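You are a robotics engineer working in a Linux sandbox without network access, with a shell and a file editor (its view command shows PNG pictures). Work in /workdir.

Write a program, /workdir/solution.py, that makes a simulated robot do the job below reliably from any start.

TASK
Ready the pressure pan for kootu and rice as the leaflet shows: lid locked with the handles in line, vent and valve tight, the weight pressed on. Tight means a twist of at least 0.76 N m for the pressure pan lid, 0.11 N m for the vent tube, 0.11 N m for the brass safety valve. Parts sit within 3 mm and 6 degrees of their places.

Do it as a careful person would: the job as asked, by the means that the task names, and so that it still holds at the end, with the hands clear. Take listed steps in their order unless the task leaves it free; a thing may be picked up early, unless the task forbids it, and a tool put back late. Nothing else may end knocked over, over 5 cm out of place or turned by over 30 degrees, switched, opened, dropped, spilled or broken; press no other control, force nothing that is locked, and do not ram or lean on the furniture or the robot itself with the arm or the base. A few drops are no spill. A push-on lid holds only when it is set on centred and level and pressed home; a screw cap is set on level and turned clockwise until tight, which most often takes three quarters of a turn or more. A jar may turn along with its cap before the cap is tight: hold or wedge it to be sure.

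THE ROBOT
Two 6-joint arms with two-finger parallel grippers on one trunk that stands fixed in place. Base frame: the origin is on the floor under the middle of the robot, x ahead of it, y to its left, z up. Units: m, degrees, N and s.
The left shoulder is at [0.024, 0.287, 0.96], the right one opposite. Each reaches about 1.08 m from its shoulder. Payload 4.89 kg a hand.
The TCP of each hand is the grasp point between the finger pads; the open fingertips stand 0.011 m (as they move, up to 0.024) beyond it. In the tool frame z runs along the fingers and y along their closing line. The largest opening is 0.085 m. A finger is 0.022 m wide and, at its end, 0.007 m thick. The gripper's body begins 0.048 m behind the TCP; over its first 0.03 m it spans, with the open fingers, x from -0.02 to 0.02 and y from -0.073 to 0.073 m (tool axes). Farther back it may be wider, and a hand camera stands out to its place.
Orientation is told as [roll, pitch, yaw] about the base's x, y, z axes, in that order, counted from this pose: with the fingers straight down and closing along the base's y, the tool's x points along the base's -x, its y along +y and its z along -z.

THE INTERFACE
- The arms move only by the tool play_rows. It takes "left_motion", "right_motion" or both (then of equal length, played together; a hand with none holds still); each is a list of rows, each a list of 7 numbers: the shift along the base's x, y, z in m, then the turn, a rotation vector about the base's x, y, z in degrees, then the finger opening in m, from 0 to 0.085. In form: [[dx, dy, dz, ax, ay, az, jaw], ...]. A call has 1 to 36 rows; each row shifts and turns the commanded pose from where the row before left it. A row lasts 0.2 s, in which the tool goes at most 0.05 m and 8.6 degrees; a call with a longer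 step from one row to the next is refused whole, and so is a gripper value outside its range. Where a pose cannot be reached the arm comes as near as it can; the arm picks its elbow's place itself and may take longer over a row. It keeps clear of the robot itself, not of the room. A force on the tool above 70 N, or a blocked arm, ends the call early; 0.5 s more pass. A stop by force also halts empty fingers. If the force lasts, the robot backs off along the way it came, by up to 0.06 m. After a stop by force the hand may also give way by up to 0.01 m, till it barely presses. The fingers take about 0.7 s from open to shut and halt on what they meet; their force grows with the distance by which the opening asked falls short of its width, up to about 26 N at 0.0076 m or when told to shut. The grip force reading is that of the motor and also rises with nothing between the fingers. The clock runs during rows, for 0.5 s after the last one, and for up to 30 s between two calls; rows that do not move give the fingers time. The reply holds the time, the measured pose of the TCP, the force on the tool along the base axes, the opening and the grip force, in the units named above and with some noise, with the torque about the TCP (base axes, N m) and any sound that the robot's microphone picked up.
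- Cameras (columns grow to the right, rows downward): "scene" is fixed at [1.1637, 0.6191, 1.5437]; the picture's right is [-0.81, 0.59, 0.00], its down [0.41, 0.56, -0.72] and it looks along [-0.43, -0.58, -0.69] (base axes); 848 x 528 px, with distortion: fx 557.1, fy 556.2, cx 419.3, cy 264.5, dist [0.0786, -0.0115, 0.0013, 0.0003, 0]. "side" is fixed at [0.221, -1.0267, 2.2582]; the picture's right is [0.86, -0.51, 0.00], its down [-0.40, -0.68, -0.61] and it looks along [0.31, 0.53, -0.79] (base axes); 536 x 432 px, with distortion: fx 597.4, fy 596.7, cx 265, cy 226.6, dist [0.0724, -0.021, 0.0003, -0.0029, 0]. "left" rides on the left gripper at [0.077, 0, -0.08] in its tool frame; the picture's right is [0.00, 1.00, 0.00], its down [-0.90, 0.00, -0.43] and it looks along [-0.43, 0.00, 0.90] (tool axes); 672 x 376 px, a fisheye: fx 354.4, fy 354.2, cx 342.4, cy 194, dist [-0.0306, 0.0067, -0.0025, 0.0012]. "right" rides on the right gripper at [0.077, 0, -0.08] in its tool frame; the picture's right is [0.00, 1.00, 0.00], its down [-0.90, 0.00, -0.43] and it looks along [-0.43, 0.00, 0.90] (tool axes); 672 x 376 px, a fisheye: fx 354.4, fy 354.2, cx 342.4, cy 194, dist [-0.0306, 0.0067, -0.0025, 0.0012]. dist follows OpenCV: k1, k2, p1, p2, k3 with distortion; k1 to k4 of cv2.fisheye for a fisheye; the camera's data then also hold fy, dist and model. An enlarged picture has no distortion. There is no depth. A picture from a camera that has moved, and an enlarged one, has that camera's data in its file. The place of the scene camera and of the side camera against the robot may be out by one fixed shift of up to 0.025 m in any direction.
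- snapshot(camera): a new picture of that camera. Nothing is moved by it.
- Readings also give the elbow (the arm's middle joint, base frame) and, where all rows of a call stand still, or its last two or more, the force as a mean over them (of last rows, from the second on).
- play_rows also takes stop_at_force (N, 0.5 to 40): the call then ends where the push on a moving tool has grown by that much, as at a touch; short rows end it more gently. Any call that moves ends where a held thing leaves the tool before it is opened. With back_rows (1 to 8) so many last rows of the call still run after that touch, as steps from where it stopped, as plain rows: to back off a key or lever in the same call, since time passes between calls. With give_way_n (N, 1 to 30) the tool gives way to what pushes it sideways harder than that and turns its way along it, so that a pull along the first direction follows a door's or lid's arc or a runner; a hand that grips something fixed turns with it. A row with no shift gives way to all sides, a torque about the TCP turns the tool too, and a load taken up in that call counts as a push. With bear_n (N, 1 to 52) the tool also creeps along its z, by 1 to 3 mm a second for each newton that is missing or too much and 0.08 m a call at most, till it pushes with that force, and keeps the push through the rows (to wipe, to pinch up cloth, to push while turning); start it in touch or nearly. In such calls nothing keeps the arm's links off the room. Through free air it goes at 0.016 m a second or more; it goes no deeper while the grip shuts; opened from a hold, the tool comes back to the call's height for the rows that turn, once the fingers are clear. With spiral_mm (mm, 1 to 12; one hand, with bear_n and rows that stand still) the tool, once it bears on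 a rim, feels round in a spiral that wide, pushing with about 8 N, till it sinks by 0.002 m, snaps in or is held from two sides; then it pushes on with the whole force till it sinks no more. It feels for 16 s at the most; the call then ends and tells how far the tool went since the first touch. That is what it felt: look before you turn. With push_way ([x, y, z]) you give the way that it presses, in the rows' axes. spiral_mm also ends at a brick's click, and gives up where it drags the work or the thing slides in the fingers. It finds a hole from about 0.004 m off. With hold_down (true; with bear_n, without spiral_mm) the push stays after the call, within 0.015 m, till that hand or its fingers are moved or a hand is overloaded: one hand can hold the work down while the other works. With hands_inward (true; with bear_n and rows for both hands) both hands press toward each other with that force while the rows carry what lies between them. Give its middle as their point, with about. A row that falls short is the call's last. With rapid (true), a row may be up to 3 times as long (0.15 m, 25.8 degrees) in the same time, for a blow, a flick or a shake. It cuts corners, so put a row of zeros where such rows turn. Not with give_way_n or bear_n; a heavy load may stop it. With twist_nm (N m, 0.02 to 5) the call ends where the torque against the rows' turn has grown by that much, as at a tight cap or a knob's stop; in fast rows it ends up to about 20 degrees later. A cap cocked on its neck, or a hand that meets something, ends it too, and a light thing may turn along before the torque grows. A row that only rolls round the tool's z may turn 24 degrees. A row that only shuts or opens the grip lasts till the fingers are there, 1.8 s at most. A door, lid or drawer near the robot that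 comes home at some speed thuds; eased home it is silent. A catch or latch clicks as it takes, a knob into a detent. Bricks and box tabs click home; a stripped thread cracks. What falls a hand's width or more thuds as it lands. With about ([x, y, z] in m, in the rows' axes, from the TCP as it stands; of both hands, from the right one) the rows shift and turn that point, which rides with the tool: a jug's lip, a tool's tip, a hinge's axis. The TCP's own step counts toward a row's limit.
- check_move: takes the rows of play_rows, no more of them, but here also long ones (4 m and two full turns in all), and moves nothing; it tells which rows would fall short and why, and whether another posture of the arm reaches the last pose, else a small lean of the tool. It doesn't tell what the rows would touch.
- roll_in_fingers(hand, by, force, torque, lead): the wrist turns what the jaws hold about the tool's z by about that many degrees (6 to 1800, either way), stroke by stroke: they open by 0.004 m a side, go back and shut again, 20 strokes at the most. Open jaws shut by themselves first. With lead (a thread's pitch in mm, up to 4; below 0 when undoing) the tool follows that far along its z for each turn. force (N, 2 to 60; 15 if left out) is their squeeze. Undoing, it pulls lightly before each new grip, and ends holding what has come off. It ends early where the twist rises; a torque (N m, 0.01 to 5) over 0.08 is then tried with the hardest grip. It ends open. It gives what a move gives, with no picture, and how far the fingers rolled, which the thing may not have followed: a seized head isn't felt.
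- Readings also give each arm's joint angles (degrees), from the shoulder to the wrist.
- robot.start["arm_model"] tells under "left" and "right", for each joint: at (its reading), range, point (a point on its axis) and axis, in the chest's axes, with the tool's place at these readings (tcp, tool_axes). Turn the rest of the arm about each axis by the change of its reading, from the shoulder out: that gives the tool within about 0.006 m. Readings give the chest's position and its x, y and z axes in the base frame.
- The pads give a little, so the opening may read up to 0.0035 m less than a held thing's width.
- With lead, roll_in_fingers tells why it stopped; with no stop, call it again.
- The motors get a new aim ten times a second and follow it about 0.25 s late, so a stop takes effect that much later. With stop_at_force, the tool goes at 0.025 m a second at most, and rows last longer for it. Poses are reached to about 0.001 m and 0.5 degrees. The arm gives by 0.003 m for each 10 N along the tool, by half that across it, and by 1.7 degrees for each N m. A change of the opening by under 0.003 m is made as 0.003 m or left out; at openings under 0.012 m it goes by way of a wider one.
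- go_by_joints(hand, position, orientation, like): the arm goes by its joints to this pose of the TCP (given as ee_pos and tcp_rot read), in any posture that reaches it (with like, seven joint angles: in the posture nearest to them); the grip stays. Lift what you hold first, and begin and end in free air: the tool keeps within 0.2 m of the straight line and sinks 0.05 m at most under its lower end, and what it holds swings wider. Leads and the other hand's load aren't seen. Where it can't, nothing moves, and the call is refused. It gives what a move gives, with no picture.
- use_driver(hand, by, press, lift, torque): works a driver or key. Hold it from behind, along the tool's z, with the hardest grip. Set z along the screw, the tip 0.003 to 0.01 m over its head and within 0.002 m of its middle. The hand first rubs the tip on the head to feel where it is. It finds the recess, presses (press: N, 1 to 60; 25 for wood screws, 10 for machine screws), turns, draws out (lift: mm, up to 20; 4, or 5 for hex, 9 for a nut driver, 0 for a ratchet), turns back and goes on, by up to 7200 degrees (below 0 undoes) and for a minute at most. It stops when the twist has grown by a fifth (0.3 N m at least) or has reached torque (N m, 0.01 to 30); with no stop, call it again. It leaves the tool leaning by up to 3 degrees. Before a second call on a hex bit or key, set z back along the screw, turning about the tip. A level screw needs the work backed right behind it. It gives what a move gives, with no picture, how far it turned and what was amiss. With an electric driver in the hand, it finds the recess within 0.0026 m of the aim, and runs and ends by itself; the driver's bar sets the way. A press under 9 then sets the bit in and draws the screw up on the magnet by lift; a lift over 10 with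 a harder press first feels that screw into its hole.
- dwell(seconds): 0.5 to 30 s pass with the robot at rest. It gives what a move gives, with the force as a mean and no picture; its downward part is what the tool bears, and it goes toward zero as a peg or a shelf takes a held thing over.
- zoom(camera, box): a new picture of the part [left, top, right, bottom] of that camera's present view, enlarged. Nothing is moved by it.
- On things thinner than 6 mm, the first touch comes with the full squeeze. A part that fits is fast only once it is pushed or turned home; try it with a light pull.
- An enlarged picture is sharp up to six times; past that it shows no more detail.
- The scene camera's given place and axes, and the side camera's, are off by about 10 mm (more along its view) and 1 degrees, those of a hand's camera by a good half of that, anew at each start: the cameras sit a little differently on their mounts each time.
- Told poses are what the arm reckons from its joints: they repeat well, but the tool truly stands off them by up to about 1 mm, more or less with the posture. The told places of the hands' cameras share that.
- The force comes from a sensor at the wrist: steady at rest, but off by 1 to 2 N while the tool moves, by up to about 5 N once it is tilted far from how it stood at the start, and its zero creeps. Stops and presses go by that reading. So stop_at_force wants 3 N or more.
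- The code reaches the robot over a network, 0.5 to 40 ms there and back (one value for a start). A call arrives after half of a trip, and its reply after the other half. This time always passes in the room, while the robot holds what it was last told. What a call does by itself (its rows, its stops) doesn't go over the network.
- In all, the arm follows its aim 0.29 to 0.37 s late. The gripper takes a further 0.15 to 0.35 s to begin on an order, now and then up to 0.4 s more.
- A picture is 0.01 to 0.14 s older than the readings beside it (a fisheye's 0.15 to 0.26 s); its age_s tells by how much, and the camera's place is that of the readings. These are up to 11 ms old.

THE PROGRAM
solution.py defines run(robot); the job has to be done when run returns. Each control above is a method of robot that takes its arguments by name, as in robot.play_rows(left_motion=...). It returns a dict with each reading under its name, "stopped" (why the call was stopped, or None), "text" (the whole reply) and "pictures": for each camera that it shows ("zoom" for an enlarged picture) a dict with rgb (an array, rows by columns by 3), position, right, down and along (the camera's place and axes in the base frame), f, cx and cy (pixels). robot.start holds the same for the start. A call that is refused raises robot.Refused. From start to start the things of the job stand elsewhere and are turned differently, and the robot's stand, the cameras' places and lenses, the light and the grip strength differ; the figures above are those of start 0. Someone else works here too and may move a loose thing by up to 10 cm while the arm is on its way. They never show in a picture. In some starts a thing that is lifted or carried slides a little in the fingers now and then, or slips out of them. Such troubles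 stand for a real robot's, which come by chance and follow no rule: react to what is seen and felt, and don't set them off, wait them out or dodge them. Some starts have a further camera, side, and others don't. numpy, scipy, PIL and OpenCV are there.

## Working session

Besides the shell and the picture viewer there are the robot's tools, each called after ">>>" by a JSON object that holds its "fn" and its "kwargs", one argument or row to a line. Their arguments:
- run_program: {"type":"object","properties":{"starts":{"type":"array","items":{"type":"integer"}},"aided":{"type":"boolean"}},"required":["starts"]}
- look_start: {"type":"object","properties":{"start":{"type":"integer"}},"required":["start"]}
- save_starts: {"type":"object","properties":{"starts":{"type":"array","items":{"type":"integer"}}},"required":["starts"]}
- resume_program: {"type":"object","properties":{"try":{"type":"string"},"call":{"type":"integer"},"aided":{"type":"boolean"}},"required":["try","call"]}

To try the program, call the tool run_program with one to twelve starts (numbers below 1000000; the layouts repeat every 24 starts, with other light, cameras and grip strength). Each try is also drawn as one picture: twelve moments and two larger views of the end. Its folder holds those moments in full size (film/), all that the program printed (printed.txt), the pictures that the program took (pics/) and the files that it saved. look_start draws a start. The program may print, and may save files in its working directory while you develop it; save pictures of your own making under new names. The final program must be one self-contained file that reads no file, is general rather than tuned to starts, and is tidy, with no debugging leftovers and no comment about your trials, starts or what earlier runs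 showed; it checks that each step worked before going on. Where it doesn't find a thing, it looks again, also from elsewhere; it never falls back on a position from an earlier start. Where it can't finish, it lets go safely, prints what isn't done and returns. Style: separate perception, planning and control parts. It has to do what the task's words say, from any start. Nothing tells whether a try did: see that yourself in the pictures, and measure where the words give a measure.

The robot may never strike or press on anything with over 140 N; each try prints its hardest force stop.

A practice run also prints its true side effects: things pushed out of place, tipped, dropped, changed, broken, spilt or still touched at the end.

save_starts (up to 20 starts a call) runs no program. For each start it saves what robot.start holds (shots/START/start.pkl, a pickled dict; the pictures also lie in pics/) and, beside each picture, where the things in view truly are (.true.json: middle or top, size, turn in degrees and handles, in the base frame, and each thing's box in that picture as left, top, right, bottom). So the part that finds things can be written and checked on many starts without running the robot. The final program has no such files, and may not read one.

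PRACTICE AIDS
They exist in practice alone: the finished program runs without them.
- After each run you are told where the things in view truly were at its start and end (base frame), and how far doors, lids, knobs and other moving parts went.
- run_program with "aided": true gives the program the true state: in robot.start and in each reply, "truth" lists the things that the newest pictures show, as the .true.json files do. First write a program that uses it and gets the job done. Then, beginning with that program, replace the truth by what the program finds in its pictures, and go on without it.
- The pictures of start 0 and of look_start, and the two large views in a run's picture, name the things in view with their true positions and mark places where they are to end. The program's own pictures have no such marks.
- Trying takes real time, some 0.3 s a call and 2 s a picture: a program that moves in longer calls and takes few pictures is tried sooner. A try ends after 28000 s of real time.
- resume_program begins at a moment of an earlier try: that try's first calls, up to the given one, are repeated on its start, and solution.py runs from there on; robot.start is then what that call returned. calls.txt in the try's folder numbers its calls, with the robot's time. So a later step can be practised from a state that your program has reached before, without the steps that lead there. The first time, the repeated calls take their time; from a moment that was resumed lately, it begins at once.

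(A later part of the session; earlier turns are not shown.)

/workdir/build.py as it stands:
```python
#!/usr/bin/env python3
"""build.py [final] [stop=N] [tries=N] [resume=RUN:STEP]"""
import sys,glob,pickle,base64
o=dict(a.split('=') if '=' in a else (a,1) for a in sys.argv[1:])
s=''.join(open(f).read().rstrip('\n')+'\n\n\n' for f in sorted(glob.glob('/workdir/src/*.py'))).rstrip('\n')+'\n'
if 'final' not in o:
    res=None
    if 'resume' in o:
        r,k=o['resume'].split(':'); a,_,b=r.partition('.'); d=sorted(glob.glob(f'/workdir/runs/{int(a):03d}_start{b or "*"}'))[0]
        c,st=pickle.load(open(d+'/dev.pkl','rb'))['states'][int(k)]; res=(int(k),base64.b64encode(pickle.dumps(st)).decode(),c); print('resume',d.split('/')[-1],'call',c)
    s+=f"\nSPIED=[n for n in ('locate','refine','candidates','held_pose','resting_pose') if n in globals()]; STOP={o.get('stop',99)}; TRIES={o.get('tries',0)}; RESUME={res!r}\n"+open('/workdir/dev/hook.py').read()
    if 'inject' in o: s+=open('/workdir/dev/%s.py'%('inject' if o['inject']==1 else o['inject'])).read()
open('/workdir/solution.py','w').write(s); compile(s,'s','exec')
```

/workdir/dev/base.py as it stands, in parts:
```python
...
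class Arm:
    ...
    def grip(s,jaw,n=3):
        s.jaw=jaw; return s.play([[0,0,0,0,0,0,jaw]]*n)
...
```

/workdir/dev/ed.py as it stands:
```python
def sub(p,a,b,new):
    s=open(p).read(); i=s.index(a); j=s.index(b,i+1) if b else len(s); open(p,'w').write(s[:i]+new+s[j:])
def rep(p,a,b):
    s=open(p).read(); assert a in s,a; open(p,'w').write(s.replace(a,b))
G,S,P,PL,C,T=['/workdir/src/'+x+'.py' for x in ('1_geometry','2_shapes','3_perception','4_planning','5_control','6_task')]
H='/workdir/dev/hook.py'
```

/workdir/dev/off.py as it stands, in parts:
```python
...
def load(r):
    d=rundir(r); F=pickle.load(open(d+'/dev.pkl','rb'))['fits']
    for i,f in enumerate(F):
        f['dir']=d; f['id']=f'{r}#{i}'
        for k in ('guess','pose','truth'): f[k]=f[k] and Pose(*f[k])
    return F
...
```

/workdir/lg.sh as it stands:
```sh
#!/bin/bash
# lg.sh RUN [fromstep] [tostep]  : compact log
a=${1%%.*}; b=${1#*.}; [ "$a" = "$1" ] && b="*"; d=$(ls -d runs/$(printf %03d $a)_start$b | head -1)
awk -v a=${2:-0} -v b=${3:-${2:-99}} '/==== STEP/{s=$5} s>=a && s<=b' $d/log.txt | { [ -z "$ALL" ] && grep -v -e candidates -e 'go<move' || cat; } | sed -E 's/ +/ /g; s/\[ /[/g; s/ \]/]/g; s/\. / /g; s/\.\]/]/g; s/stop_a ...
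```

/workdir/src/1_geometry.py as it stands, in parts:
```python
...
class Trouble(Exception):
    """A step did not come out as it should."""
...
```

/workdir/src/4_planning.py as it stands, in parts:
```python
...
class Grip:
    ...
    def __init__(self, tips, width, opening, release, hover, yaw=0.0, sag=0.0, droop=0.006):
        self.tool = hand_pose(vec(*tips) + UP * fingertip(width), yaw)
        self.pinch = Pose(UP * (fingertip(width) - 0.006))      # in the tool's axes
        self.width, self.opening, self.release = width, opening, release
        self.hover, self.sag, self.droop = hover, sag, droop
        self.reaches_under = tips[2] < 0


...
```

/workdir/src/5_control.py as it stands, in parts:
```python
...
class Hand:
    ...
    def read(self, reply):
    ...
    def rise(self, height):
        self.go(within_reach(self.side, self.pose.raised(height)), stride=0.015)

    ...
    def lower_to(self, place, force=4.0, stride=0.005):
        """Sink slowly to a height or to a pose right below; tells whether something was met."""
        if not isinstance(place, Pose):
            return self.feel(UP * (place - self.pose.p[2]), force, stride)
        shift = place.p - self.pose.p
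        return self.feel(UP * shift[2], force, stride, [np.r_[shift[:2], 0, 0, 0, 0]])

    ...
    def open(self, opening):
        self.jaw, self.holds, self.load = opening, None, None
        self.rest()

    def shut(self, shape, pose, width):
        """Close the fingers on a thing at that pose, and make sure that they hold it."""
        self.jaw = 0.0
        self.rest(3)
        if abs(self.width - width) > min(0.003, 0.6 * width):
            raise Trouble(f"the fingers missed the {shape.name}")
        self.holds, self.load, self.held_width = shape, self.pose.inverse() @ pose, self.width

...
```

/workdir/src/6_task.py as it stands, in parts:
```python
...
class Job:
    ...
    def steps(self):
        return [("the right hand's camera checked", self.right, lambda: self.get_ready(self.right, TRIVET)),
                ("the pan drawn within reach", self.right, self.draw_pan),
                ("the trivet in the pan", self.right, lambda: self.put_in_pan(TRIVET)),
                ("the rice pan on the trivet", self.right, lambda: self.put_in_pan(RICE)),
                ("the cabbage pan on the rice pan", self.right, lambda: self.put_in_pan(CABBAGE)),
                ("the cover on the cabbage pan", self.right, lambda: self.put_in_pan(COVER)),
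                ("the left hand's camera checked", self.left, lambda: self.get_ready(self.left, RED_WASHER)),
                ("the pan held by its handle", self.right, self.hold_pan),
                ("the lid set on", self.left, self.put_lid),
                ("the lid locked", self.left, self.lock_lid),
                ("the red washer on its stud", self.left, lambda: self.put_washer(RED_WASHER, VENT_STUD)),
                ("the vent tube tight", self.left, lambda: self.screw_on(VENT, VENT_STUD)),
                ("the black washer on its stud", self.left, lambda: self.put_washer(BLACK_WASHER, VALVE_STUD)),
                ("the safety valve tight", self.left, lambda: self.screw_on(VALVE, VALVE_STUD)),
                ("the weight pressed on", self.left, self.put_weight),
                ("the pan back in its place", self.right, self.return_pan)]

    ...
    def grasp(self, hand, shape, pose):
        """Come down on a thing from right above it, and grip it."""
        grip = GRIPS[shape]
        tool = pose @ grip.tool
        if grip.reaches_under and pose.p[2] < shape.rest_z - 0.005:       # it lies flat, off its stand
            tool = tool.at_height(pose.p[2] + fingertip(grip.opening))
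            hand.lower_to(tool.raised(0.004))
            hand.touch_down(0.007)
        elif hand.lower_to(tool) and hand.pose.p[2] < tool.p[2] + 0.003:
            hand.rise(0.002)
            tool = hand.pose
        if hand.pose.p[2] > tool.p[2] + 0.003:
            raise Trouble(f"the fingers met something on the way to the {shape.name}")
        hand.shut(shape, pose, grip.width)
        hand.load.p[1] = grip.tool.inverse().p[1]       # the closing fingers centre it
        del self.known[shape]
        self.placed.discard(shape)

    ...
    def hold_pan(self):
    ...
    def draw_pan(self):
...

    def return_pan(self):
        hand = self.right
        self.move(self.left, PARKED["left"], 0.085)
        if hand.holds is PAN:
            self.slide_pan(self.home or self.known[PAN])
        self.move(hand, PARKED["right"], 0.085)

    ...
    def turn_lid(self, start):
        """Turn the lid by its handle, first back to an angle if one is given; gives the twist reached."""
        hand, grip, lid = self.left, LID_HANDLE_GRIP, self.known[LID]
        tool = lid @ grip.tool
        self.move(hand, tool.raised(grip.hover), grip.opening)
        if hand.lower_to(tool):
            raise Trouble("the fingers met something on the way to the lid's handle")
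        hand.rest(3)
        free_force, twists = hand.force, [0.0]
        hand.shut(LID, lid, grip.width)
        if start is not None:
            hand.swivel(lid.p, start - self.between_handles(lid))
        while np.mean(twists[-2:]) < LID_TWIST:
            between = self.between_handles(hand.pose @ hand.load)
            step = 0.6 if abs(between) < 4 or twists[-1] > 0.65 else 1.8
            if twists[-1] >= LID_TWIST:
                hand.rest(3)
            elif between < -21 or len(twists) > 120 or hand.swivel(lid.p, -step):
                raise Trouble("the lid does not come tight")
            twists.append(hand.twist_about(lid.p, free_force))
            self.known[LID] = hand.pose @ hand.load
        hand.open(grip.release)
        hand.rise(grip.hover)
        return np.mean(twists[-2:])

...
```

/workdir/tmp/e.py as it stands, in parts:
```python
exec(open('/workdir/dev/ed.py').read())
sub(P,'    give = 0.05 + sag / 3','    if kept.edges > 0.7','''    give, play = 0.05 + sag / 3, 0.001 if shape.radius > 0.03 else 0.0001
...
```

```bash
cd /workdir && python3 - <<'E'
exec(open('dev/ed.py').read())
sub(T,'        if grip.reaches_under and','        hand.shut(shape, pose, grip.width)\n        hand.load.p[1]','''        if hand.lower_to(tool):
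            if hand.pose.p[2] > tool.p[2] + 0.003:
                raise Trouble(f"the fingers met something on the way to the {shape.name}")
            hand.rise(0.002)
''')
rep(PL,'        self.reaches_under = tips[2] < 0\n','')
rep(T,'self.right, self.hold_pan),','self.right, self.steady_pan),')
rep(T,'    def return_pan','''    def steady_pan(self):
        self.draw_pan()
        self.hold_pan()

    def return_pan''')
E
./build.py; sed -n '/def get_ready/,/find(hand, shape)/p' src/6_task.py; ./lg.sh 20.6 6 7 | tail -12 | cut -c1-150
```

```text
    def get_ready(self, hand, shape):
        """Learn how a hand's camera sits on its mount, from views of one thing."""
        other = self.left if hand is self.right else self.right
        self.move(other, PARKED[other.side])
        _, pose = self.find(hand, shape)
[126 287s] #76 locate RED_WASHER 038_zoom [684 506.1 754.2] y45.0 t0.4 e0.91 c0.95 dg [-0 2.8 -0.6] err [-3 1.1 1.2] -0.0 0.3s
[128 291s] #77 locate RED_WASHER 039_zoom [685.7 502.1 754.5] y45.0 t0.1 e0.93 c0.95 dg [1.7 -1.2 -0.3] err [-1.3 -2.9 1.5] -0.0 0.3s
[130 295s] #78 locate RED_WASHER 040_zoom [684 504.4 753.1] y45.0 t1.5 e0.81 c0.95 dg [0 1.1 -1.7] err [-3 -0.6 0.1] 0.0 0.3s
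[132 298s] #79 locate RED_WASHER 041_zoom [684.3 505.9 752] y45.0 t0.4 e0.87 c0.95 dg [0.3 2.6 -2.8] err [-2.7 0.9 -1] -0.0 0.5s
[134 302s] #80 locate RED_WASHER 042_zoom [685.5 508.2 752.6] y45.0 t1.9 e0.84 c0.95 dg [1.5 4.9 -2.2] err [-1.5 3.2 -0.4] 0.0 0.3s
[136 305s] #81 locate RED_WASHER 043_zoom [687.8 508.2 754.4] y45.0 t0.1 e0.90 c0.95 dg [3.8 4.9 -0.4] err [0.8 3.2 1.4] 0.0 0.3s
[136 305s] CAL [-0.4 0.5 2.7] [-0.54, -0.28, 0.21] [687 505 752.7] misfit 0.17
[136 305s] ==== STEP 7 the pan held by its handle
[138 310s] #82 resting_pose PAN 044_zoom [814.6 48.9 739.2] y-177.2 t0.1 e0.81 c0.86 dg [0.4 0 -0.8] err [-0.9 -0.6 -0.8] -0.2 0.4s
[138 310s] #83 refine PAN 044_zoom [814.8 49 738.9] y-177.2 t0.0 e0.84 c0.86 dg [0.1 0 -0.3] err [-0.7 -0.5 -1.1] -0.2 0.0s
[141 318s] R lower_to<hold_pan {sf: 6} [585.6 38 835.4] [0 -70.2 3] w60.5 F [-1.5 2.2 0.6] 
[142 320s] R shut<hold_pan [585.6 37.9 835.4] [0 -70.2 3] w31.5 F [-1.4 2.6 0.7] => CABBAGE[815 50 791] y-90 t0
```

>>> {"fn": "run_program", "kwargs": {
  "starts": [48,50,51,52,53,60,65,66,67,68,69,70],
  "aided": true
}}

```text
start 48: the program ran to its end; ended at 809 s after 329 calls; force stops 0; side effects: none; picture: runs/024_start48/film.png
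truly, at the start (base frame, m): pressure pan middle [0.854, -0.048, 0.796], turned -177.0 degrees; lifting trivet middle [0.768, -0.277, 0.794], turned -92.0 degrees; rice pan middle [0.753, -0.475, 0.766], turned -92.0 degrees; cabbage pan middle [0.94, -0.3, 0.766], turned -92.0 degrees; flat pan cover middle [0.926, -0.48, 0.755], turned -92.0 degrees; red washer middle [0.739, 0.417, 0.754], turned -91.0 degrees; black washer middle [0.737, 0.277, 0.754], turned -91.0 degrees; pressure pan lid middle [0.897, 0.275, 0.769], turned -91.0 degrees; vent tube middle [0.738, 0.347, 0.765], turned -91.0 degrees; brass safety valve middle [0.735, 0.207, 0.752], turned -91.0 degrees; small whistle weight middle [0.734, 0.137, 0.767], turned -91.0 degrees; teal tray middle [0.843, -0.377, 0.746], turned -92.0 degrees; teal tray middle [0.847, 0.275, 0.748], turned -91.0 degrees
truly, at the end (base frame, m): pressure pan middle [0.846, -0.045, 0.796], turned -178.0 degrees; lifting trivet middle [0.913, -0.043, 0.795], turned -178.0 degrees; rice pan middle [0.913, -0.042, 0.774], turned -89.0 degrees; cabbage pan middle [0.912, -0.04, 0.813], turned -90.0 degrees; flat pan cover middle [0.912, -0.041, 0.841], turned -88.0 degrees; red washer middle [0.913, -0.043, 0.884], turned -82.0 degrees; black washer middle [0.963, -0.04, 0.883], turned -36.0 degrees; pressure pan lid middle [0.848, -0.045, 0.87], turned -178.0 degrees; vent tube middle [0.913, -0.042, 0.906], turned -34.0 degrees; brass safety valve middle [0.963, -0.04, 0.892], turned -86.0 degrees; small whistle weight middle [0.913, -0.042, 0.928], turned 40.0 degrees
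5@119: Trouble: the cover is no longer where it was seen.
9@218: The lid is locked with 1.31 N m, 2.1 degrees off the line.
11@258: The vent tube is down on its washer and holds 0.18 N m.
13@303: The safety valve is down on its washer and holds 0.18 N m.
15@329: The pressure pan is ready. | calls 329 pics 90 2107s

start 50: the program ran to its end; ended at 792 s after 300 calls; force stops 0; side effects: none; picture: runs/024_start50/film.png
truly, at the start (base frame, m): pressure pan middle [0.85, -0.104, 0.796], turned 179.0 degrees; lifting trivet middle [0.763, -0.316, 0.794], turned -90.0 degrees; rice pan middle [0.753, -0.514, 0.766], turned -90.0 degrees; cabbage pan middle [0.936, -0.333, 0.766], turned -90.0 degrees; flat pan cover middle [0.926, -0.513, 0.755], turned -90.0 degrees; red washer middle [0.745, 0.365, 0.754], turned -92.0 degrees; black washer middle [0.741, 0.225, 0.754], turned -92.0 degrees; pressure pan lid middle [0.901, 0.221, 0.769], turned -92.0 degrees; vent tube middle [0.743, 0.295, 0.765], turned -92.0 degrees; brass safety valve middle [0.739, 0.155, 0.752], turned -92.0 degrees; small whistle weight middle [0.737, 0.085, 0.767], turned -92.0 degrees; teal tray middle [0.841, -0.414, 0.746], turned -90.0 degrees
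truly, at the end (base frame, m): pressure pan middle [0.85, -0.1, 0.796], turned 179.0 degrees; lifting trivet middle [0.918, -0.102, 0.795], turned -2.0 degrees; rice pan middle [0.917, -0.101, 0.774], turned -91.0 degrees; cabbage pan middle [0.918, -0.1, 0.813], turned -91.0 degrees; flat pan cover middle [0.919, -0.101, 0.841], turned -92.0 degrees; red washer middle [0.917, -0.102, 0.884], turned 32.0 degrees; black washer middle [0.967, -0.102, 0.883], turned -36.0 degrees; pressure pan lid middle [0.852, -0.102, 0.87], turned -180.0 degrees; vent tube middle [0.917, -0.102, 0.906], turned -38.0 degrees; brass safety valve middle [0.967, -0.102, 0.892], turned 23.0 degrees; small whistle weight middle [0.917, -0.102, 0.928], turned 54.0 degrees
9@191: The lid is locked with 1.56 N m, 3.1 degrees off the line.
11@232: The vent tube is down on its washer and holds 0.18 N m.
13@275: The safety valve is down on its washer and holds 0.18 N m.
15@300: The pressure pan is ready. | calls 300 pics 79 2083s

start 51: the program ran to its end; ended at 845 s after 327 calls; force stops 0; side effects: none; picture: runs/024_start51/film.png
truly, at the start (base frame, m): pressure pan middle [0.862, 0.0, 0.796], turned -180.0 degrees; lifting trivet middle [0.769, -0.217, 0.794], turned -90.0 degrees; rice pan middle [0.759, -0.415, 0.766], turned -90.0 degrees; cabbage pan middle [0.942, -0.235, 0.766], turned -90.0 degrees; flat pan cover middle [0.932, -0.415, 0.755], turned -90.0 degrees; red washer middle [0.734, 0.458, 0.754], turned -88.0 degrees; black washer middle [0.74, 0.318, 0.754], turned -88.0 degrees; pressure pan lid middle [0.899, 0.325, 0.769], turned -88.0 degrees; vent tube middle [0.737, 0.388, 0.765], turned -88.0 degrees; brass safety valve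 middle [0.742, 0.248, 0.752], turned -88.0 degrees; small whistle weight middle [0.745, 0.178, 0.767], turned -88.0 degrees; teal tray middle [0.847, -0.315, 0.746], turned -90.0 degrees
truly, at the end (base frame, m): pressure pan middle [0.861, 0.003, 0.796], turned 178.0 degrees; lifting trivet middle [0.928, 0.001, 0.795], turned 178.0 degrees; rice pan middle [0.928, 0.002, 0.774], turned -93.0 degrees; cabbage pan middle [0.928, 0.001, 0.813], turned -92.0 degrees; flat pan cover middle [0.928, 0.002, 0.841], turned -92.0 degrees; red washer middle [0.928, 0.0, 0.884], turned 11.0 degrees; black washer middle [0.977, 0.0, 0.883], turned -33.0 degrees; pressure pan lid middle [0.863, 0.001, 0.87], turned 180.0 degrees; vent tube middle [0.928, 0.001, 0.906], turned -39.0 degrees; brass safety valve middle [0.978, 0.001, 0.892], turned 6.0 degrees; small whistle weight middle [0.928, 0.001, 0.928], turned 28.0 degrees
9@212: The lid is locked with 1.44 N m, 2.4 degrees off the line.
11@256: The vent tube is down on its washer and holds 0.18 N m.
13@298: The safety valve is down on its washer and holds 0.18 N m.
15@327: The pressure pan is ready. | calls 327 pics 83 2154s

start 52: the program ran to its end; ended at 837 s after 328 calls; force stops 0; side effects: none; picture: runs/024_start52/film.png
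truly, at the start (base frame, m): pressure pan middle [0.808, -0.113, 0.796], turned 180.0 degrees; lifting trivet middle [0.726, -0.324, 0.794], turned -91.0 degrees; rice pan middle [0.713, -0.522, 0.766], turned -91.0 degrees; cabbage pan middle [0.899, -0.344, 0.766], turned -91.0 degrees; flat pan cover middle [0.886, -0.524, 0.755], turned -91.0 degrees; red washer middle [0.69, 0.351, 0.754], turned -90.0 degrees; black washer middle [0.69, 0.211, 0.754], turned -90.0 degrees; pressure pan lid middle [0.85, 0.211, 0.769], turned -90.0 degrees; vent tube middle [0.69, 0.281, 0.765], turned -90.0 degrees; brass safety valve middle [0.69, 0.141, 0.752], turned -90.0 degrees; small whistle weight middle [0.689, 0.071, 0.767], turned -90.0 degrees; teal tray middle [0.8, 0.21, 0.748], turned -90.0 degrees; teal tray middle [0.803, -0.423, 0.746], turned -91.0 degrees
truly, at the end (base frame, m): pressure pan middle [0.803, -0.109, 0.796], turned 180.0 degrees; lifting trivet middle [0.871, -0.11, 0.795], turned 179.0 degrees; rice pan middle [0.871, -0.109, 0.774], turned -91.0 degrees; cabbage pan middle [0.871, -0.109, 0.813], turned -94.0 degrees; flat pan cover middle [0.871, -0.11, 0.841], turned -92.0 degrees; red washer middle [0.87, -0.109, 0.884], turned -80.0 degrees; black washer middle [0.92, -0.109, 0.883], turned -62.0 degrees; pressure pan lid middle [0.805, -0.109, 0.87], turned 180.0 degrees; vent tube middle [0.87, -0.109, 0.906], turned -47.0 degrees; brass safety valve middle [0.92, -0.109, 0.892], turned -88.0 degrees; small whistle weight middle [0.87, -0.109, 0.928], turned 17.0 degrees
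8@159: Trouble: the lid caught on its way down.
9@218: The lid is locked with 1.38 N m, 2.1 degrees off the line.
11@261: The vent tube is down on its washer and holds 0.18 N m.
13@301: The safety valve is down on its washer and holds 0.18 N m.
15@328: The pressure pan is ready. | calls 328 pics 83 2217s

start 53: the program ran to its end; ended at 786 s after 309 calls; force stops 0; side effects: none; picture: runs/024_start53/film.png
truly, at the start (base frame, m): pressure pan middle [0.751, -0.006, 0.796], turned 179.0 degrees; lifting trivet middle [0.653, -0.215, 0.794], turned -90.0 degrees; rice pan middle [0.643, -0.413, 0.766], turned -90.0 degrees; cabbage pan middle [0.826, -0.233, 0.766], turned -90.0 degrees; flat pan cover middle [0.816, -0.413, 0.755], turned -90.0 degrees; red washer middle [0.637, 0.455, 0.754], turned -90.0 degrees; black washer middle [0.637, 0.315, 0.754], turned -90.0 degrees; pressure pan lid middle [0.797, 0.316, 0.769], turned -90.0 degrees; vent tube middle [0.637, 0.385, 0.765], turned -90.0 degrees; brass safety valve middle [0.637, 0.245, 0.752], turned -90.0 degrees; small whistle weight middle [0.637, 0.175, 0.767], turned -90.0 degrees; teal tray middle [0.731, -0.313, 0.746], turned -90.0 degrees; teal tray middle [0.747, 0.315, 0.748], turned -90.0 degrees
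truly, at the end (base frame, m): pressure pan middle [0.75, -0.003, 0.796], turned 178.0 degrees; lifting trivet middle [0.816, -0.005, 0.795], turned -3.0 degrees; rice pan middle [0.818, -0.006, 0.774], turned -92.0 degrees; cabbage pan middle [0.818, -0.004, 0.813], turned -93.0 degrees; flat pan cover middle [0.818, -0.004, 0.841], turned -92.0 degrees; red washer middle [0.816, -0.005, 0.884], turned 10.0 degrees; black washer middle [0.867, -0.007, 0.883], turned -35.0 degrees; pressure pan lid middle [0.752, -0.003, 0.87], turned 178.0 degrees; vent tube middle [0.817, -0.005, 0.906], turned -32.0 degrees; brass safety valve middle [0.867, -0.007, 0.892], turned 5.0 degrees; small whistle weight middle [0.817, -0.005, 0.928], turned -35.0 degrees; teal tray middle [0.731, -0.313, 0.746], turned -90.0 degrees; teal tray middle [0.747, 0.315, 0.748], turned -90.0 degrees
9@196: The lid is locked with 1.49 N m, 1.0 degrees off the line.
11@236: The vent tube is down on its washer and holds 0.18 N m.
13@282: The safety valve is down on its washer and holds 0.18 N m.
15@309: The pressure pan is ready. | calls 309 pics 78 2032s

start 60: the program ran to its end; ended at 955 s after 392 calls; force stops 0; side effects: none; picture: runs/024_start60/film.png
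truly, at the start (base frame, m): pressure pan middle [0.806, 0.11, 0.796], turned 179.0 degrees; lifting trivet middle [0.707, -0.133, 0.794], turned -90.0 degrees; rice pan middle [0.698, -0.331, 0.766], turned -90.0 degrees; cabbage pan middle [0.88, -0.15, 0.766], turned -90.0 degrees; flat pan cover middle [0.871, -0.33, 0.755], turned -90.0 degrees; red washer middle [0.688, 0.564, 0.754], turned -91.0 degrees; black washer middle [0.686, 0.424, 0.754], turned -91.0 degrees; pressure pan lid middle [0.846, 0.422, 0.769], turned -91.0 degrees; vent tube middle [0.687, 0.494, 0.765], turned -91.0 degrees; brass safety valve middle [0.685, 0.354, 0.752], turned -91.0 degrees; small whistle weight middle [0.684, 0.284, 0.767], turned -91.0 degrees; teal tray middle [0.796, 0.422, 0.748], turned -91.0 degrees
truly, at the end (base frame, m): pressure pan middle [0.804, 0.108, 0.796], turned 178.0 degrees; lifting trivet middle [0.87, 0.106, 0.795], turned -3.0 degrees; rice pan middle [0.87, 0.105, 0.774], turned -93.0 degrees; cabbage pan middle [0.87, 0.106, 0.813], turned -92.0 degrees; flat pan cover middle [0.871, 0.106, 0.841], turned -93.0 degrees; red washer middle [0.871, 0.106, 0.884], turned 25.0 degrees; black washer middle [0.921, 0.104, 0.883], turned -57.0 degrees; pressure pan lid middle [0.807, 0.108, 0.87], turned 178.0 degrees; vent tube middle [0.871, 0.106, 0.906], turned -89.0 degrees; brass safety valve middle [0.921, 0.104, 0.892], turned -84.0 degrees; small whistle weight middle [0.871, 0.106, 0.928], turned -37.0 degrees
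2@47: Trouble: the trivet slipped out of the fingers.
8@187: Trouble: the lid slipped out of the fingers.
8@199: Trouble: the lid slipped out of the fingers.
8@211: Trouble: the lid slipped out of the fingers.
9@269: The lid is locked with 1.31 N m, 1.0 degrees off the line.
11@317: The vent tube is down on its washer and holds 0.18 N m.
13@364: The safety valve is down on its washer and holds 0.18 N m.
15@392: The pressure pan is ready. | calls 392 pics 97 2483s

start 65: the program ran to its end; ended at 784 s after 301 calls; force stops 0; side effects: none; picture: runs/024_start65/film.png
truly, at the start (base frame, m): pressure pan middle [0.799, 0.044, 0.796], turned -177.0 degrees; lifting trivet middle [0.714, -0.189, 0.794], turned -87.0 degrees; rice pan middle [0.715, -0.387, 0.766], turned -87.0 degrees; cabbage pan middle [0.888, -0.198, 0.766], turned -87.0 degrees; flat pan cover middle [0.887, -0.378, 0.755], turned -87.0 degrees; red washer middle [0.688, 0.502, 0.754], turned -88.0 degrees; black washer middle [0.693, 0.362, 0.754], turned -88.0 degrees; pressure pan lid middle [0.853, 0.368, 0.769], turned -88.0 degrees; vent tube middle [0.691, 0.432, 0.765], turned -88.0 degrees; brass safety valve middle [0.695, 0.292, 0.752], turned -88.0 degrees; small whistle weight middle [0.698, 0.222, 0.767], turned -88.0 degrees
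truly, at the end (base frame, m): pressure pan middle [0.798, 0.047, 0.796], turned -178.0 degrees; lifting trivet middle [0.865, 0.048, 0.795], turned 2.0 degrees; rice pan middle [0.865, 0.048, 0.774], turned -87.0 degrees; cabbage pan middle [0.865, 0.048, 0.813], turned -85.0 degrees; flat pan cover middle [0.865, 0.048, 0.841], turned -86.0 degrees; red washer middle [0.865, 0.048, 0.884], turned 13.0 degrees; black washer middle [0.915, 0.05, 0.883], turned -34.0 degrees; pressure pan lid middle [0.8, 0.046, 0.87], turned -178.0 degrees; vent tube middle [0.865, 0.048, 0.906], turned -38.0 degrees; brass safety valve middle [0.915, 0.05, 0.892], turned -96.0 degrees; small whistle weight middle [0.865, 0.048, 0.928], turned -33.0 degrees
9@193: The lid is locked with 1.52 N m, 1.0 degrees off the line.
11@233: The vent tube is down on its washer and holds 0.18 N m.
13@276: The safety valve is down on its washer and holds 0.18 N m.
15@301: The pressure pan is ready. | calls 301 pics 78 2023s

start 66: the program ran to its end; ended at 769 s after 291 calls; force stops 0; side effects: none; picture: runs/024_start66/film.png
truly, at the start (base frame, m): pressure pan middle [0.759, -0.017, 0.796], turned 178.0 degrees; lifting trivet middle [0.653, -0.233, 0.794], turned -89.0 degrees; rice pan middle [0.647, -0.431, 0.766], turned -89.0 degrees; cabbage pan middle [0.827, -0.248, 0.766], turned -89.0 degrees; flat pan cover middle [0.82, -0.428, 0.755], turned -89.0 degrees; red washer middle [0.638, 0.446, 0.754], turned -90.0 degrees; black washer middle [0.638, 0.306, 0.754], turned -90.0 degrees; pressure pan lid middle [0.798, 0.306, 0.769], turned -90.0 degrees; vent tube middle [0.638, 0.376, 0.765], turned -90.0 degrees; brass safety valve middle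 [0.638, 0.236, 0.752], turned -90.0 degrees; small whistle weight middle [0.638, 0.166, 0.767], turned -90.0 degrees; teal tray middle [0.733, -0.33, 0.746], turned -89.0 degrees; teal tray middle [0.748, 0.306, 0.748], turned -90.0 degrees
truly, at the end (base frame, m): pressure pan middle [0.75, -0.013, 0.796], turned 178.0 degrees; lifting trivet middle [0.817, -0.015, 0.795], turned -2.0 degrees; rice pan middle [0.817, -0.014, 0.774], turned -92.0 degrees; cabbage pan middle [0.816, -0.013, 0.813], turned -91.0 degrees; flat pan cover middle [0.817, -0.014, 0.841], turned -91.0 degrees; red washer middle [0.816, -0.015, 0.884], turned 34.0 degrees; black washer middle [0.866, -0.017, 0.883], turned -35.0 degrees; pressure pan lid middle [0.752, -0.013, 0.87], turned 178.0 degrees; vent tube middle [0.816, -0.015, 0.906], turned -33.0 degrees; brass safety valve middle [0.866, -0.016, 0.892], turned -141.0 degrees; small whistle weight middle [0.816, -0.015, 0.928], turned -35.0 degrees; teal tray middle [0.733, -0.33, 0.746], turned -89.0 degrees; teal tray middle [0.748, 0.306, 0.748], turned -90.0 degrees
9@184: The lid is locked with 1.31 N m, 1.8 degrees off the line.
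11@224: The vent tube is down on its washer and holds 0.18 N m.
13@265: The safety valve is down on its washer and holds 0.18 N m.
15@291: The pressure pan is ready. | calls 291 pics 76 2116s

start 67: the program ran to its end; ended at 779 s after 305 calls; force stops 0; side effects: none; picture: runs/024_start67/film.png
truly, at the start (base frame, m): pressure pan middle [0.797, 0.007, 0.796], turned 176.0 degrees; lifting trivet middle [0.713, -0.223, 0.794], turned -89.0 degrees; rice pan middle [0.706, -0.421, 0.766], turned -89.0 degrees; cabbage pan middle [0.886, -0.238, 0.766], turned -89.0 degrees; flat pan cover middle [0.879, -0.419, 0.755], turned -89.0 degrees; red washer middle [0.676, 0.466, 0.754], turned -87.0 degrees; black washer middle [0.683, 0.326, 0.754], turned -87.0 degrees; pressure pan lid middle [0.842, 0.334, 0.769], turned -87.0 degrees; vent tube middle [0.679, 0.396, 0.765], turned -87.0 degrees; brass safety valve middle [0.686, 0.256, 0.752], turned -87.0 degrees; small whistle weight middle [0.689, 0.186, 0.767], turned -87.0 degrees; teal tray middle [0.792, -0.32, 0.746], turned -89.0 degrees; teal tray middle [0.792, 0.331, 0.748], turned -87.0 degrees
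truly, at the end (base frame, m): pressure pan middle [0.796, 0.011, 0.796], turned 175.0 degrees; lifting trivet middle [0.864, 0.007, 0.795], turned -5.0 degrees; rice pan middle [0.863, 0.006, 0.774], turned -93.0 degrees; cabbage pan middle [0.863, 0.006, 0.813], turned -95.0 degrees; flat pan cover middle [0.863, 0.006, 0.841], turned -95.0 degrees; red washer middle [0.863, 0.005, 0.884], turned 14.0 degrees; black washer middle [0.913, 0.001, 0.883], turned -31.0 degrees; pressure pan lid middle [0.798, 0.01, 0.87], turned 175.0 degrees; vent tube middle [0.862, 0.005, 0.906], turned -58.0 degrees; brass safety valve middle [0.912, 0.001, 0.892], turned 5.0 degrees; small whistle weight middle [0.862, 0.005, 0.928], turned -32.0 degrees
9@194: The lid is locked with 1.31 N m, 1.0 degrees off the line.
11@236: The vent tube is down on its washer and holds 0.18 N m.
13@276: The safety valve is down on its washer and holds 0.18 N m.
15@305: The pressure pan is ready. | calls 305 pics 78 2130s

start 68: the program ran to its end; ended at 819 s after 324 calls; force stops 0; side effects: none; picture: runs/024_start68/film.png
truly, at the start (base frame, m): pressure pan middle [0.807, 0.044, 0.796], turned 179.0 degrees; lifting trivet middle [0.725, -0.172, 0.794], turned -93.0 degrees; rice pan middle [0.704, -0.369, 0.766], turned -93.0 degrees; cabbage pan middle [0.897, -0.2, 0.766], turned -93.0 degrees; flat pan cover middle [0.877, -0.379, 0.755], turned -93.0 degrees; red washer middle [0.687, 0.505, 0.754], turned -90.0 degrees; black washer middle [0.687, 0.365, 0.754], turned -90.0 degrees; pressure pan lid middle [0.847, 0.366, 0.769], turned -90.0 degrees; vent tube middle [0.687, 0.435, 0.765], turned -90.0 degrees; brass safety valve middle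 [0.687, 0.295, 0.752], turned -90.0 degrees; small whistle weight middle [0.687, 0.225, 0.767], turned -90.0 degrees; teal tray middle [0.797, -0.274, 0.746], turned -93.0 degrees; teal tray middle [0.797, 0.365, 0.748], turned -90.0 degrees
truly, at the end (base frame, m): pressure pan middle [0.804, 0.045, 0.796], turned -180.0 degrees; lifting trivet middle [0.872, 0.044, 0.795], turned 178.0 degrees; rice pan middle [0.872, 0.046, 0.774], turned -93.0 degrees; cabbage pan middle [0.872, 0.046, 0.813], turned -94.0 degrees; flat pan cover middle [0.871, 0.045, 0.841], turned -94.0 degrees; red washer middle [0.87, 0.045, 0.884], turned -35.0 degrees; black washer middle [0.92, 0.045, 0.883], turned -35.0 degrees; pressure pan lid middle [0.807, 0.046, 0.87], turned 179.0 degrees; vent tube middle [0.871, 0.045, 0.906], turned -45.0 degrees; brass safety valve middle [0.921, 0.045, 0.892], turned -89.0 degrees; small whistle weight middle [0.871, 0.045, 0.928], turned -42.0 degrees
8@159: Trouble: the lid slipped out of the fingers.
9@211: The lid is locked with 1.53 N m, -0.1 degrees off the line.
11@255: The vent tube is down on its washer and holds 0.18 N m.
13@298: The safety valve is down on its washer and holds 0.18 N m.
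15@324: The pressure pan is ready. | calls 324 pics 83 2214s

start 69: the program ran to its end; ended at 604 s after 285 calls; force stops 0; side effects: none; picture: runs/024_start69/film.png
truly, at the start (base frame, m): pressure pan middle [0.862, 0.0, 0.796], turned -180.0 degrees; lifting trivet middle [0.762, -0.238, 0.794], turned -86.0 degrees; rice pan middle [0.765, -0.436, 0.766], turned -86.0 degrees; cabbage pan middle [0.936, -0.244, 0.766], turned -86.0 degrees; flat pan cover middle [0.938, -0.424, 0.755], turned -86.0 degrees; red washer middle [0.726, 0.462, 0.754], turned -86.0 degrees; black washer middle [0.736, 0.322, 0.754], turned -86.0 degrees; pressure pan lid middle [0.896, 0.334, 0.769], turned -86.0 degrees; vent tube middle [0.731, 0.392, 0.765], turned -86.0 degrees; brass safety valve middle [0.741, 0.252, 0.752], turned -86.0 degrees; small whistle weight middle [0.746, 0.182, 0.767], turned -86.0 degrees; teal tray middle [0.846, 0.33, 0.748], turned -86.0 degrees; teal tray middle [0.846, -0.33, 0.746], turned -86.0 degrees
truly, at the end (base frame, m): pressure pan middle [0.734, 0.025, 0.796], turned 179.0 degrees; lifting trivet middle [0.801, 0.023, 0.795], turned -1.0 degrees; rice pan middle [0.801, 0.022, 0.774], turned -86.0 degrees; cabbage pan middle [0.936, -0.244, 0.766], turned -86.0 degrees; flat pan cover middle [0.938, -0.424, 0.755], turned -86.0 degrees; red washer middle [0.726, 0.462, 0.754], turned -86.0 degrees; black washer middle [0.736, 0.322, 0.754], turned -86.0 degrees; pressure pan lid middle [0.896, 0.334, 0.769], turned -86.0 degrees; vent tube middle [0.731, 0.392, 0.765], turned -86.0 degrees; brass safety valve middle [0.741, 0.252, 0.752], turned -86.0 degrees; small whistle weight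 middle [0.746, 0.182, 0.767], turned -86.0 degrees
3@76: Trouble: the rice pan is not seen in the pan.
3@131: Trouble: the rice pan was not found.
3@180: Trouble: the rice pan was not found.
3@229: Trouble: the rice pan was not found.
3@282: Trouble: the rice pan was not found.
3@285: Stopped, since the rice pan was not found. Not done: the rice pan on the trivet; the cabbage pan on the rice p | calls 285 pics 127 842s

start 70: the program ran to its end; ended at 867 s after 349 calls; force stops 0; side effects: none; picture: runs/024_start70/film.png
truly, at the start (base frame, m): pressure pan middle [0.857, -0.051, 0.796], turned -180.0 degrees; lifting trivet middle [0.763, -0.283, 0.794], turned -87.0 degrees; rice pan middle [0.763, -0.482, 0.766], turned -87.0 degrees; cabbage pan middle [0.936, -0.293, 0.766], turned -87.0 degrees; flat pan cover middle [0.935, -0.473, 0.755], turned -87.0 degrees; red washer middle [0.734, 0.415, 0.754], turned -90.0 degrees; black washer middle [0.735, 0.275, 0.754], turned -90.0 degrees; pressure pan lid middle [0.895, 0.277, 0.769], turned -90.0 degrees; vent tube middle [0.734, 0.345, 0.765], turned -90.0 degrees; brass safety valve middle [0.735, 0.205, 0.752], turned -90.0 degrees; small whistle weight middle [0.736, 0.135, 0.767], turned -90.0 degrees
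truly, at the end (base frame, m): pressure pan middle [0.855, -0.049, 0.796], turned 179.0 degrees; lifting trivet middle [0.923, -0.049, 0.795], turned -1.0 degrees; rice pan middle [0.922, -0.049, 0.774], turned -83.0 degrees; cabbage pan middle [0.923, -0.048, 0.813], turned -87.0 degrees; flat pan cover middle [0.923, -0.048, 0.841], turned -89.0 degrees; red washer middle [0.922, -0.049, 0.884], turned -79.0 degrees; black washer middle [0.972, -0.05, 0.883], turned -82.0 degrees; pressure pan lid middle [0.857, -0.049, 0.87], turned 179.0 degrees; vent tube middle [0.922, -0.05, 0.906], turned -36.0 degrees; brass safety valve middle [0.972, -0.05, 0.892], turned -95.0 degrees; small whistle weight middle [0.922, -0.05, 0.928], turned 41.0 degrees
5@120: Trouble: the right hand did not get there (out of reach).
5@125: Trouble: the right hand did not get there (out of reach).
5@130: Trouble: the right hand did not get there (out of reach).
9@227: The lid is locked with 1.41 N m, 0.6 degrees off the line.
11@271: The vent tube is down on its washer and holds 0.18 N m.
13@313: The safety valve is down on its washer and holds 0.18 N m.
14@320: Trouble: the weight slipped out of the fingers.
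15@349: The pressure pan is ready. | calls 349 pics 93 2186s
```

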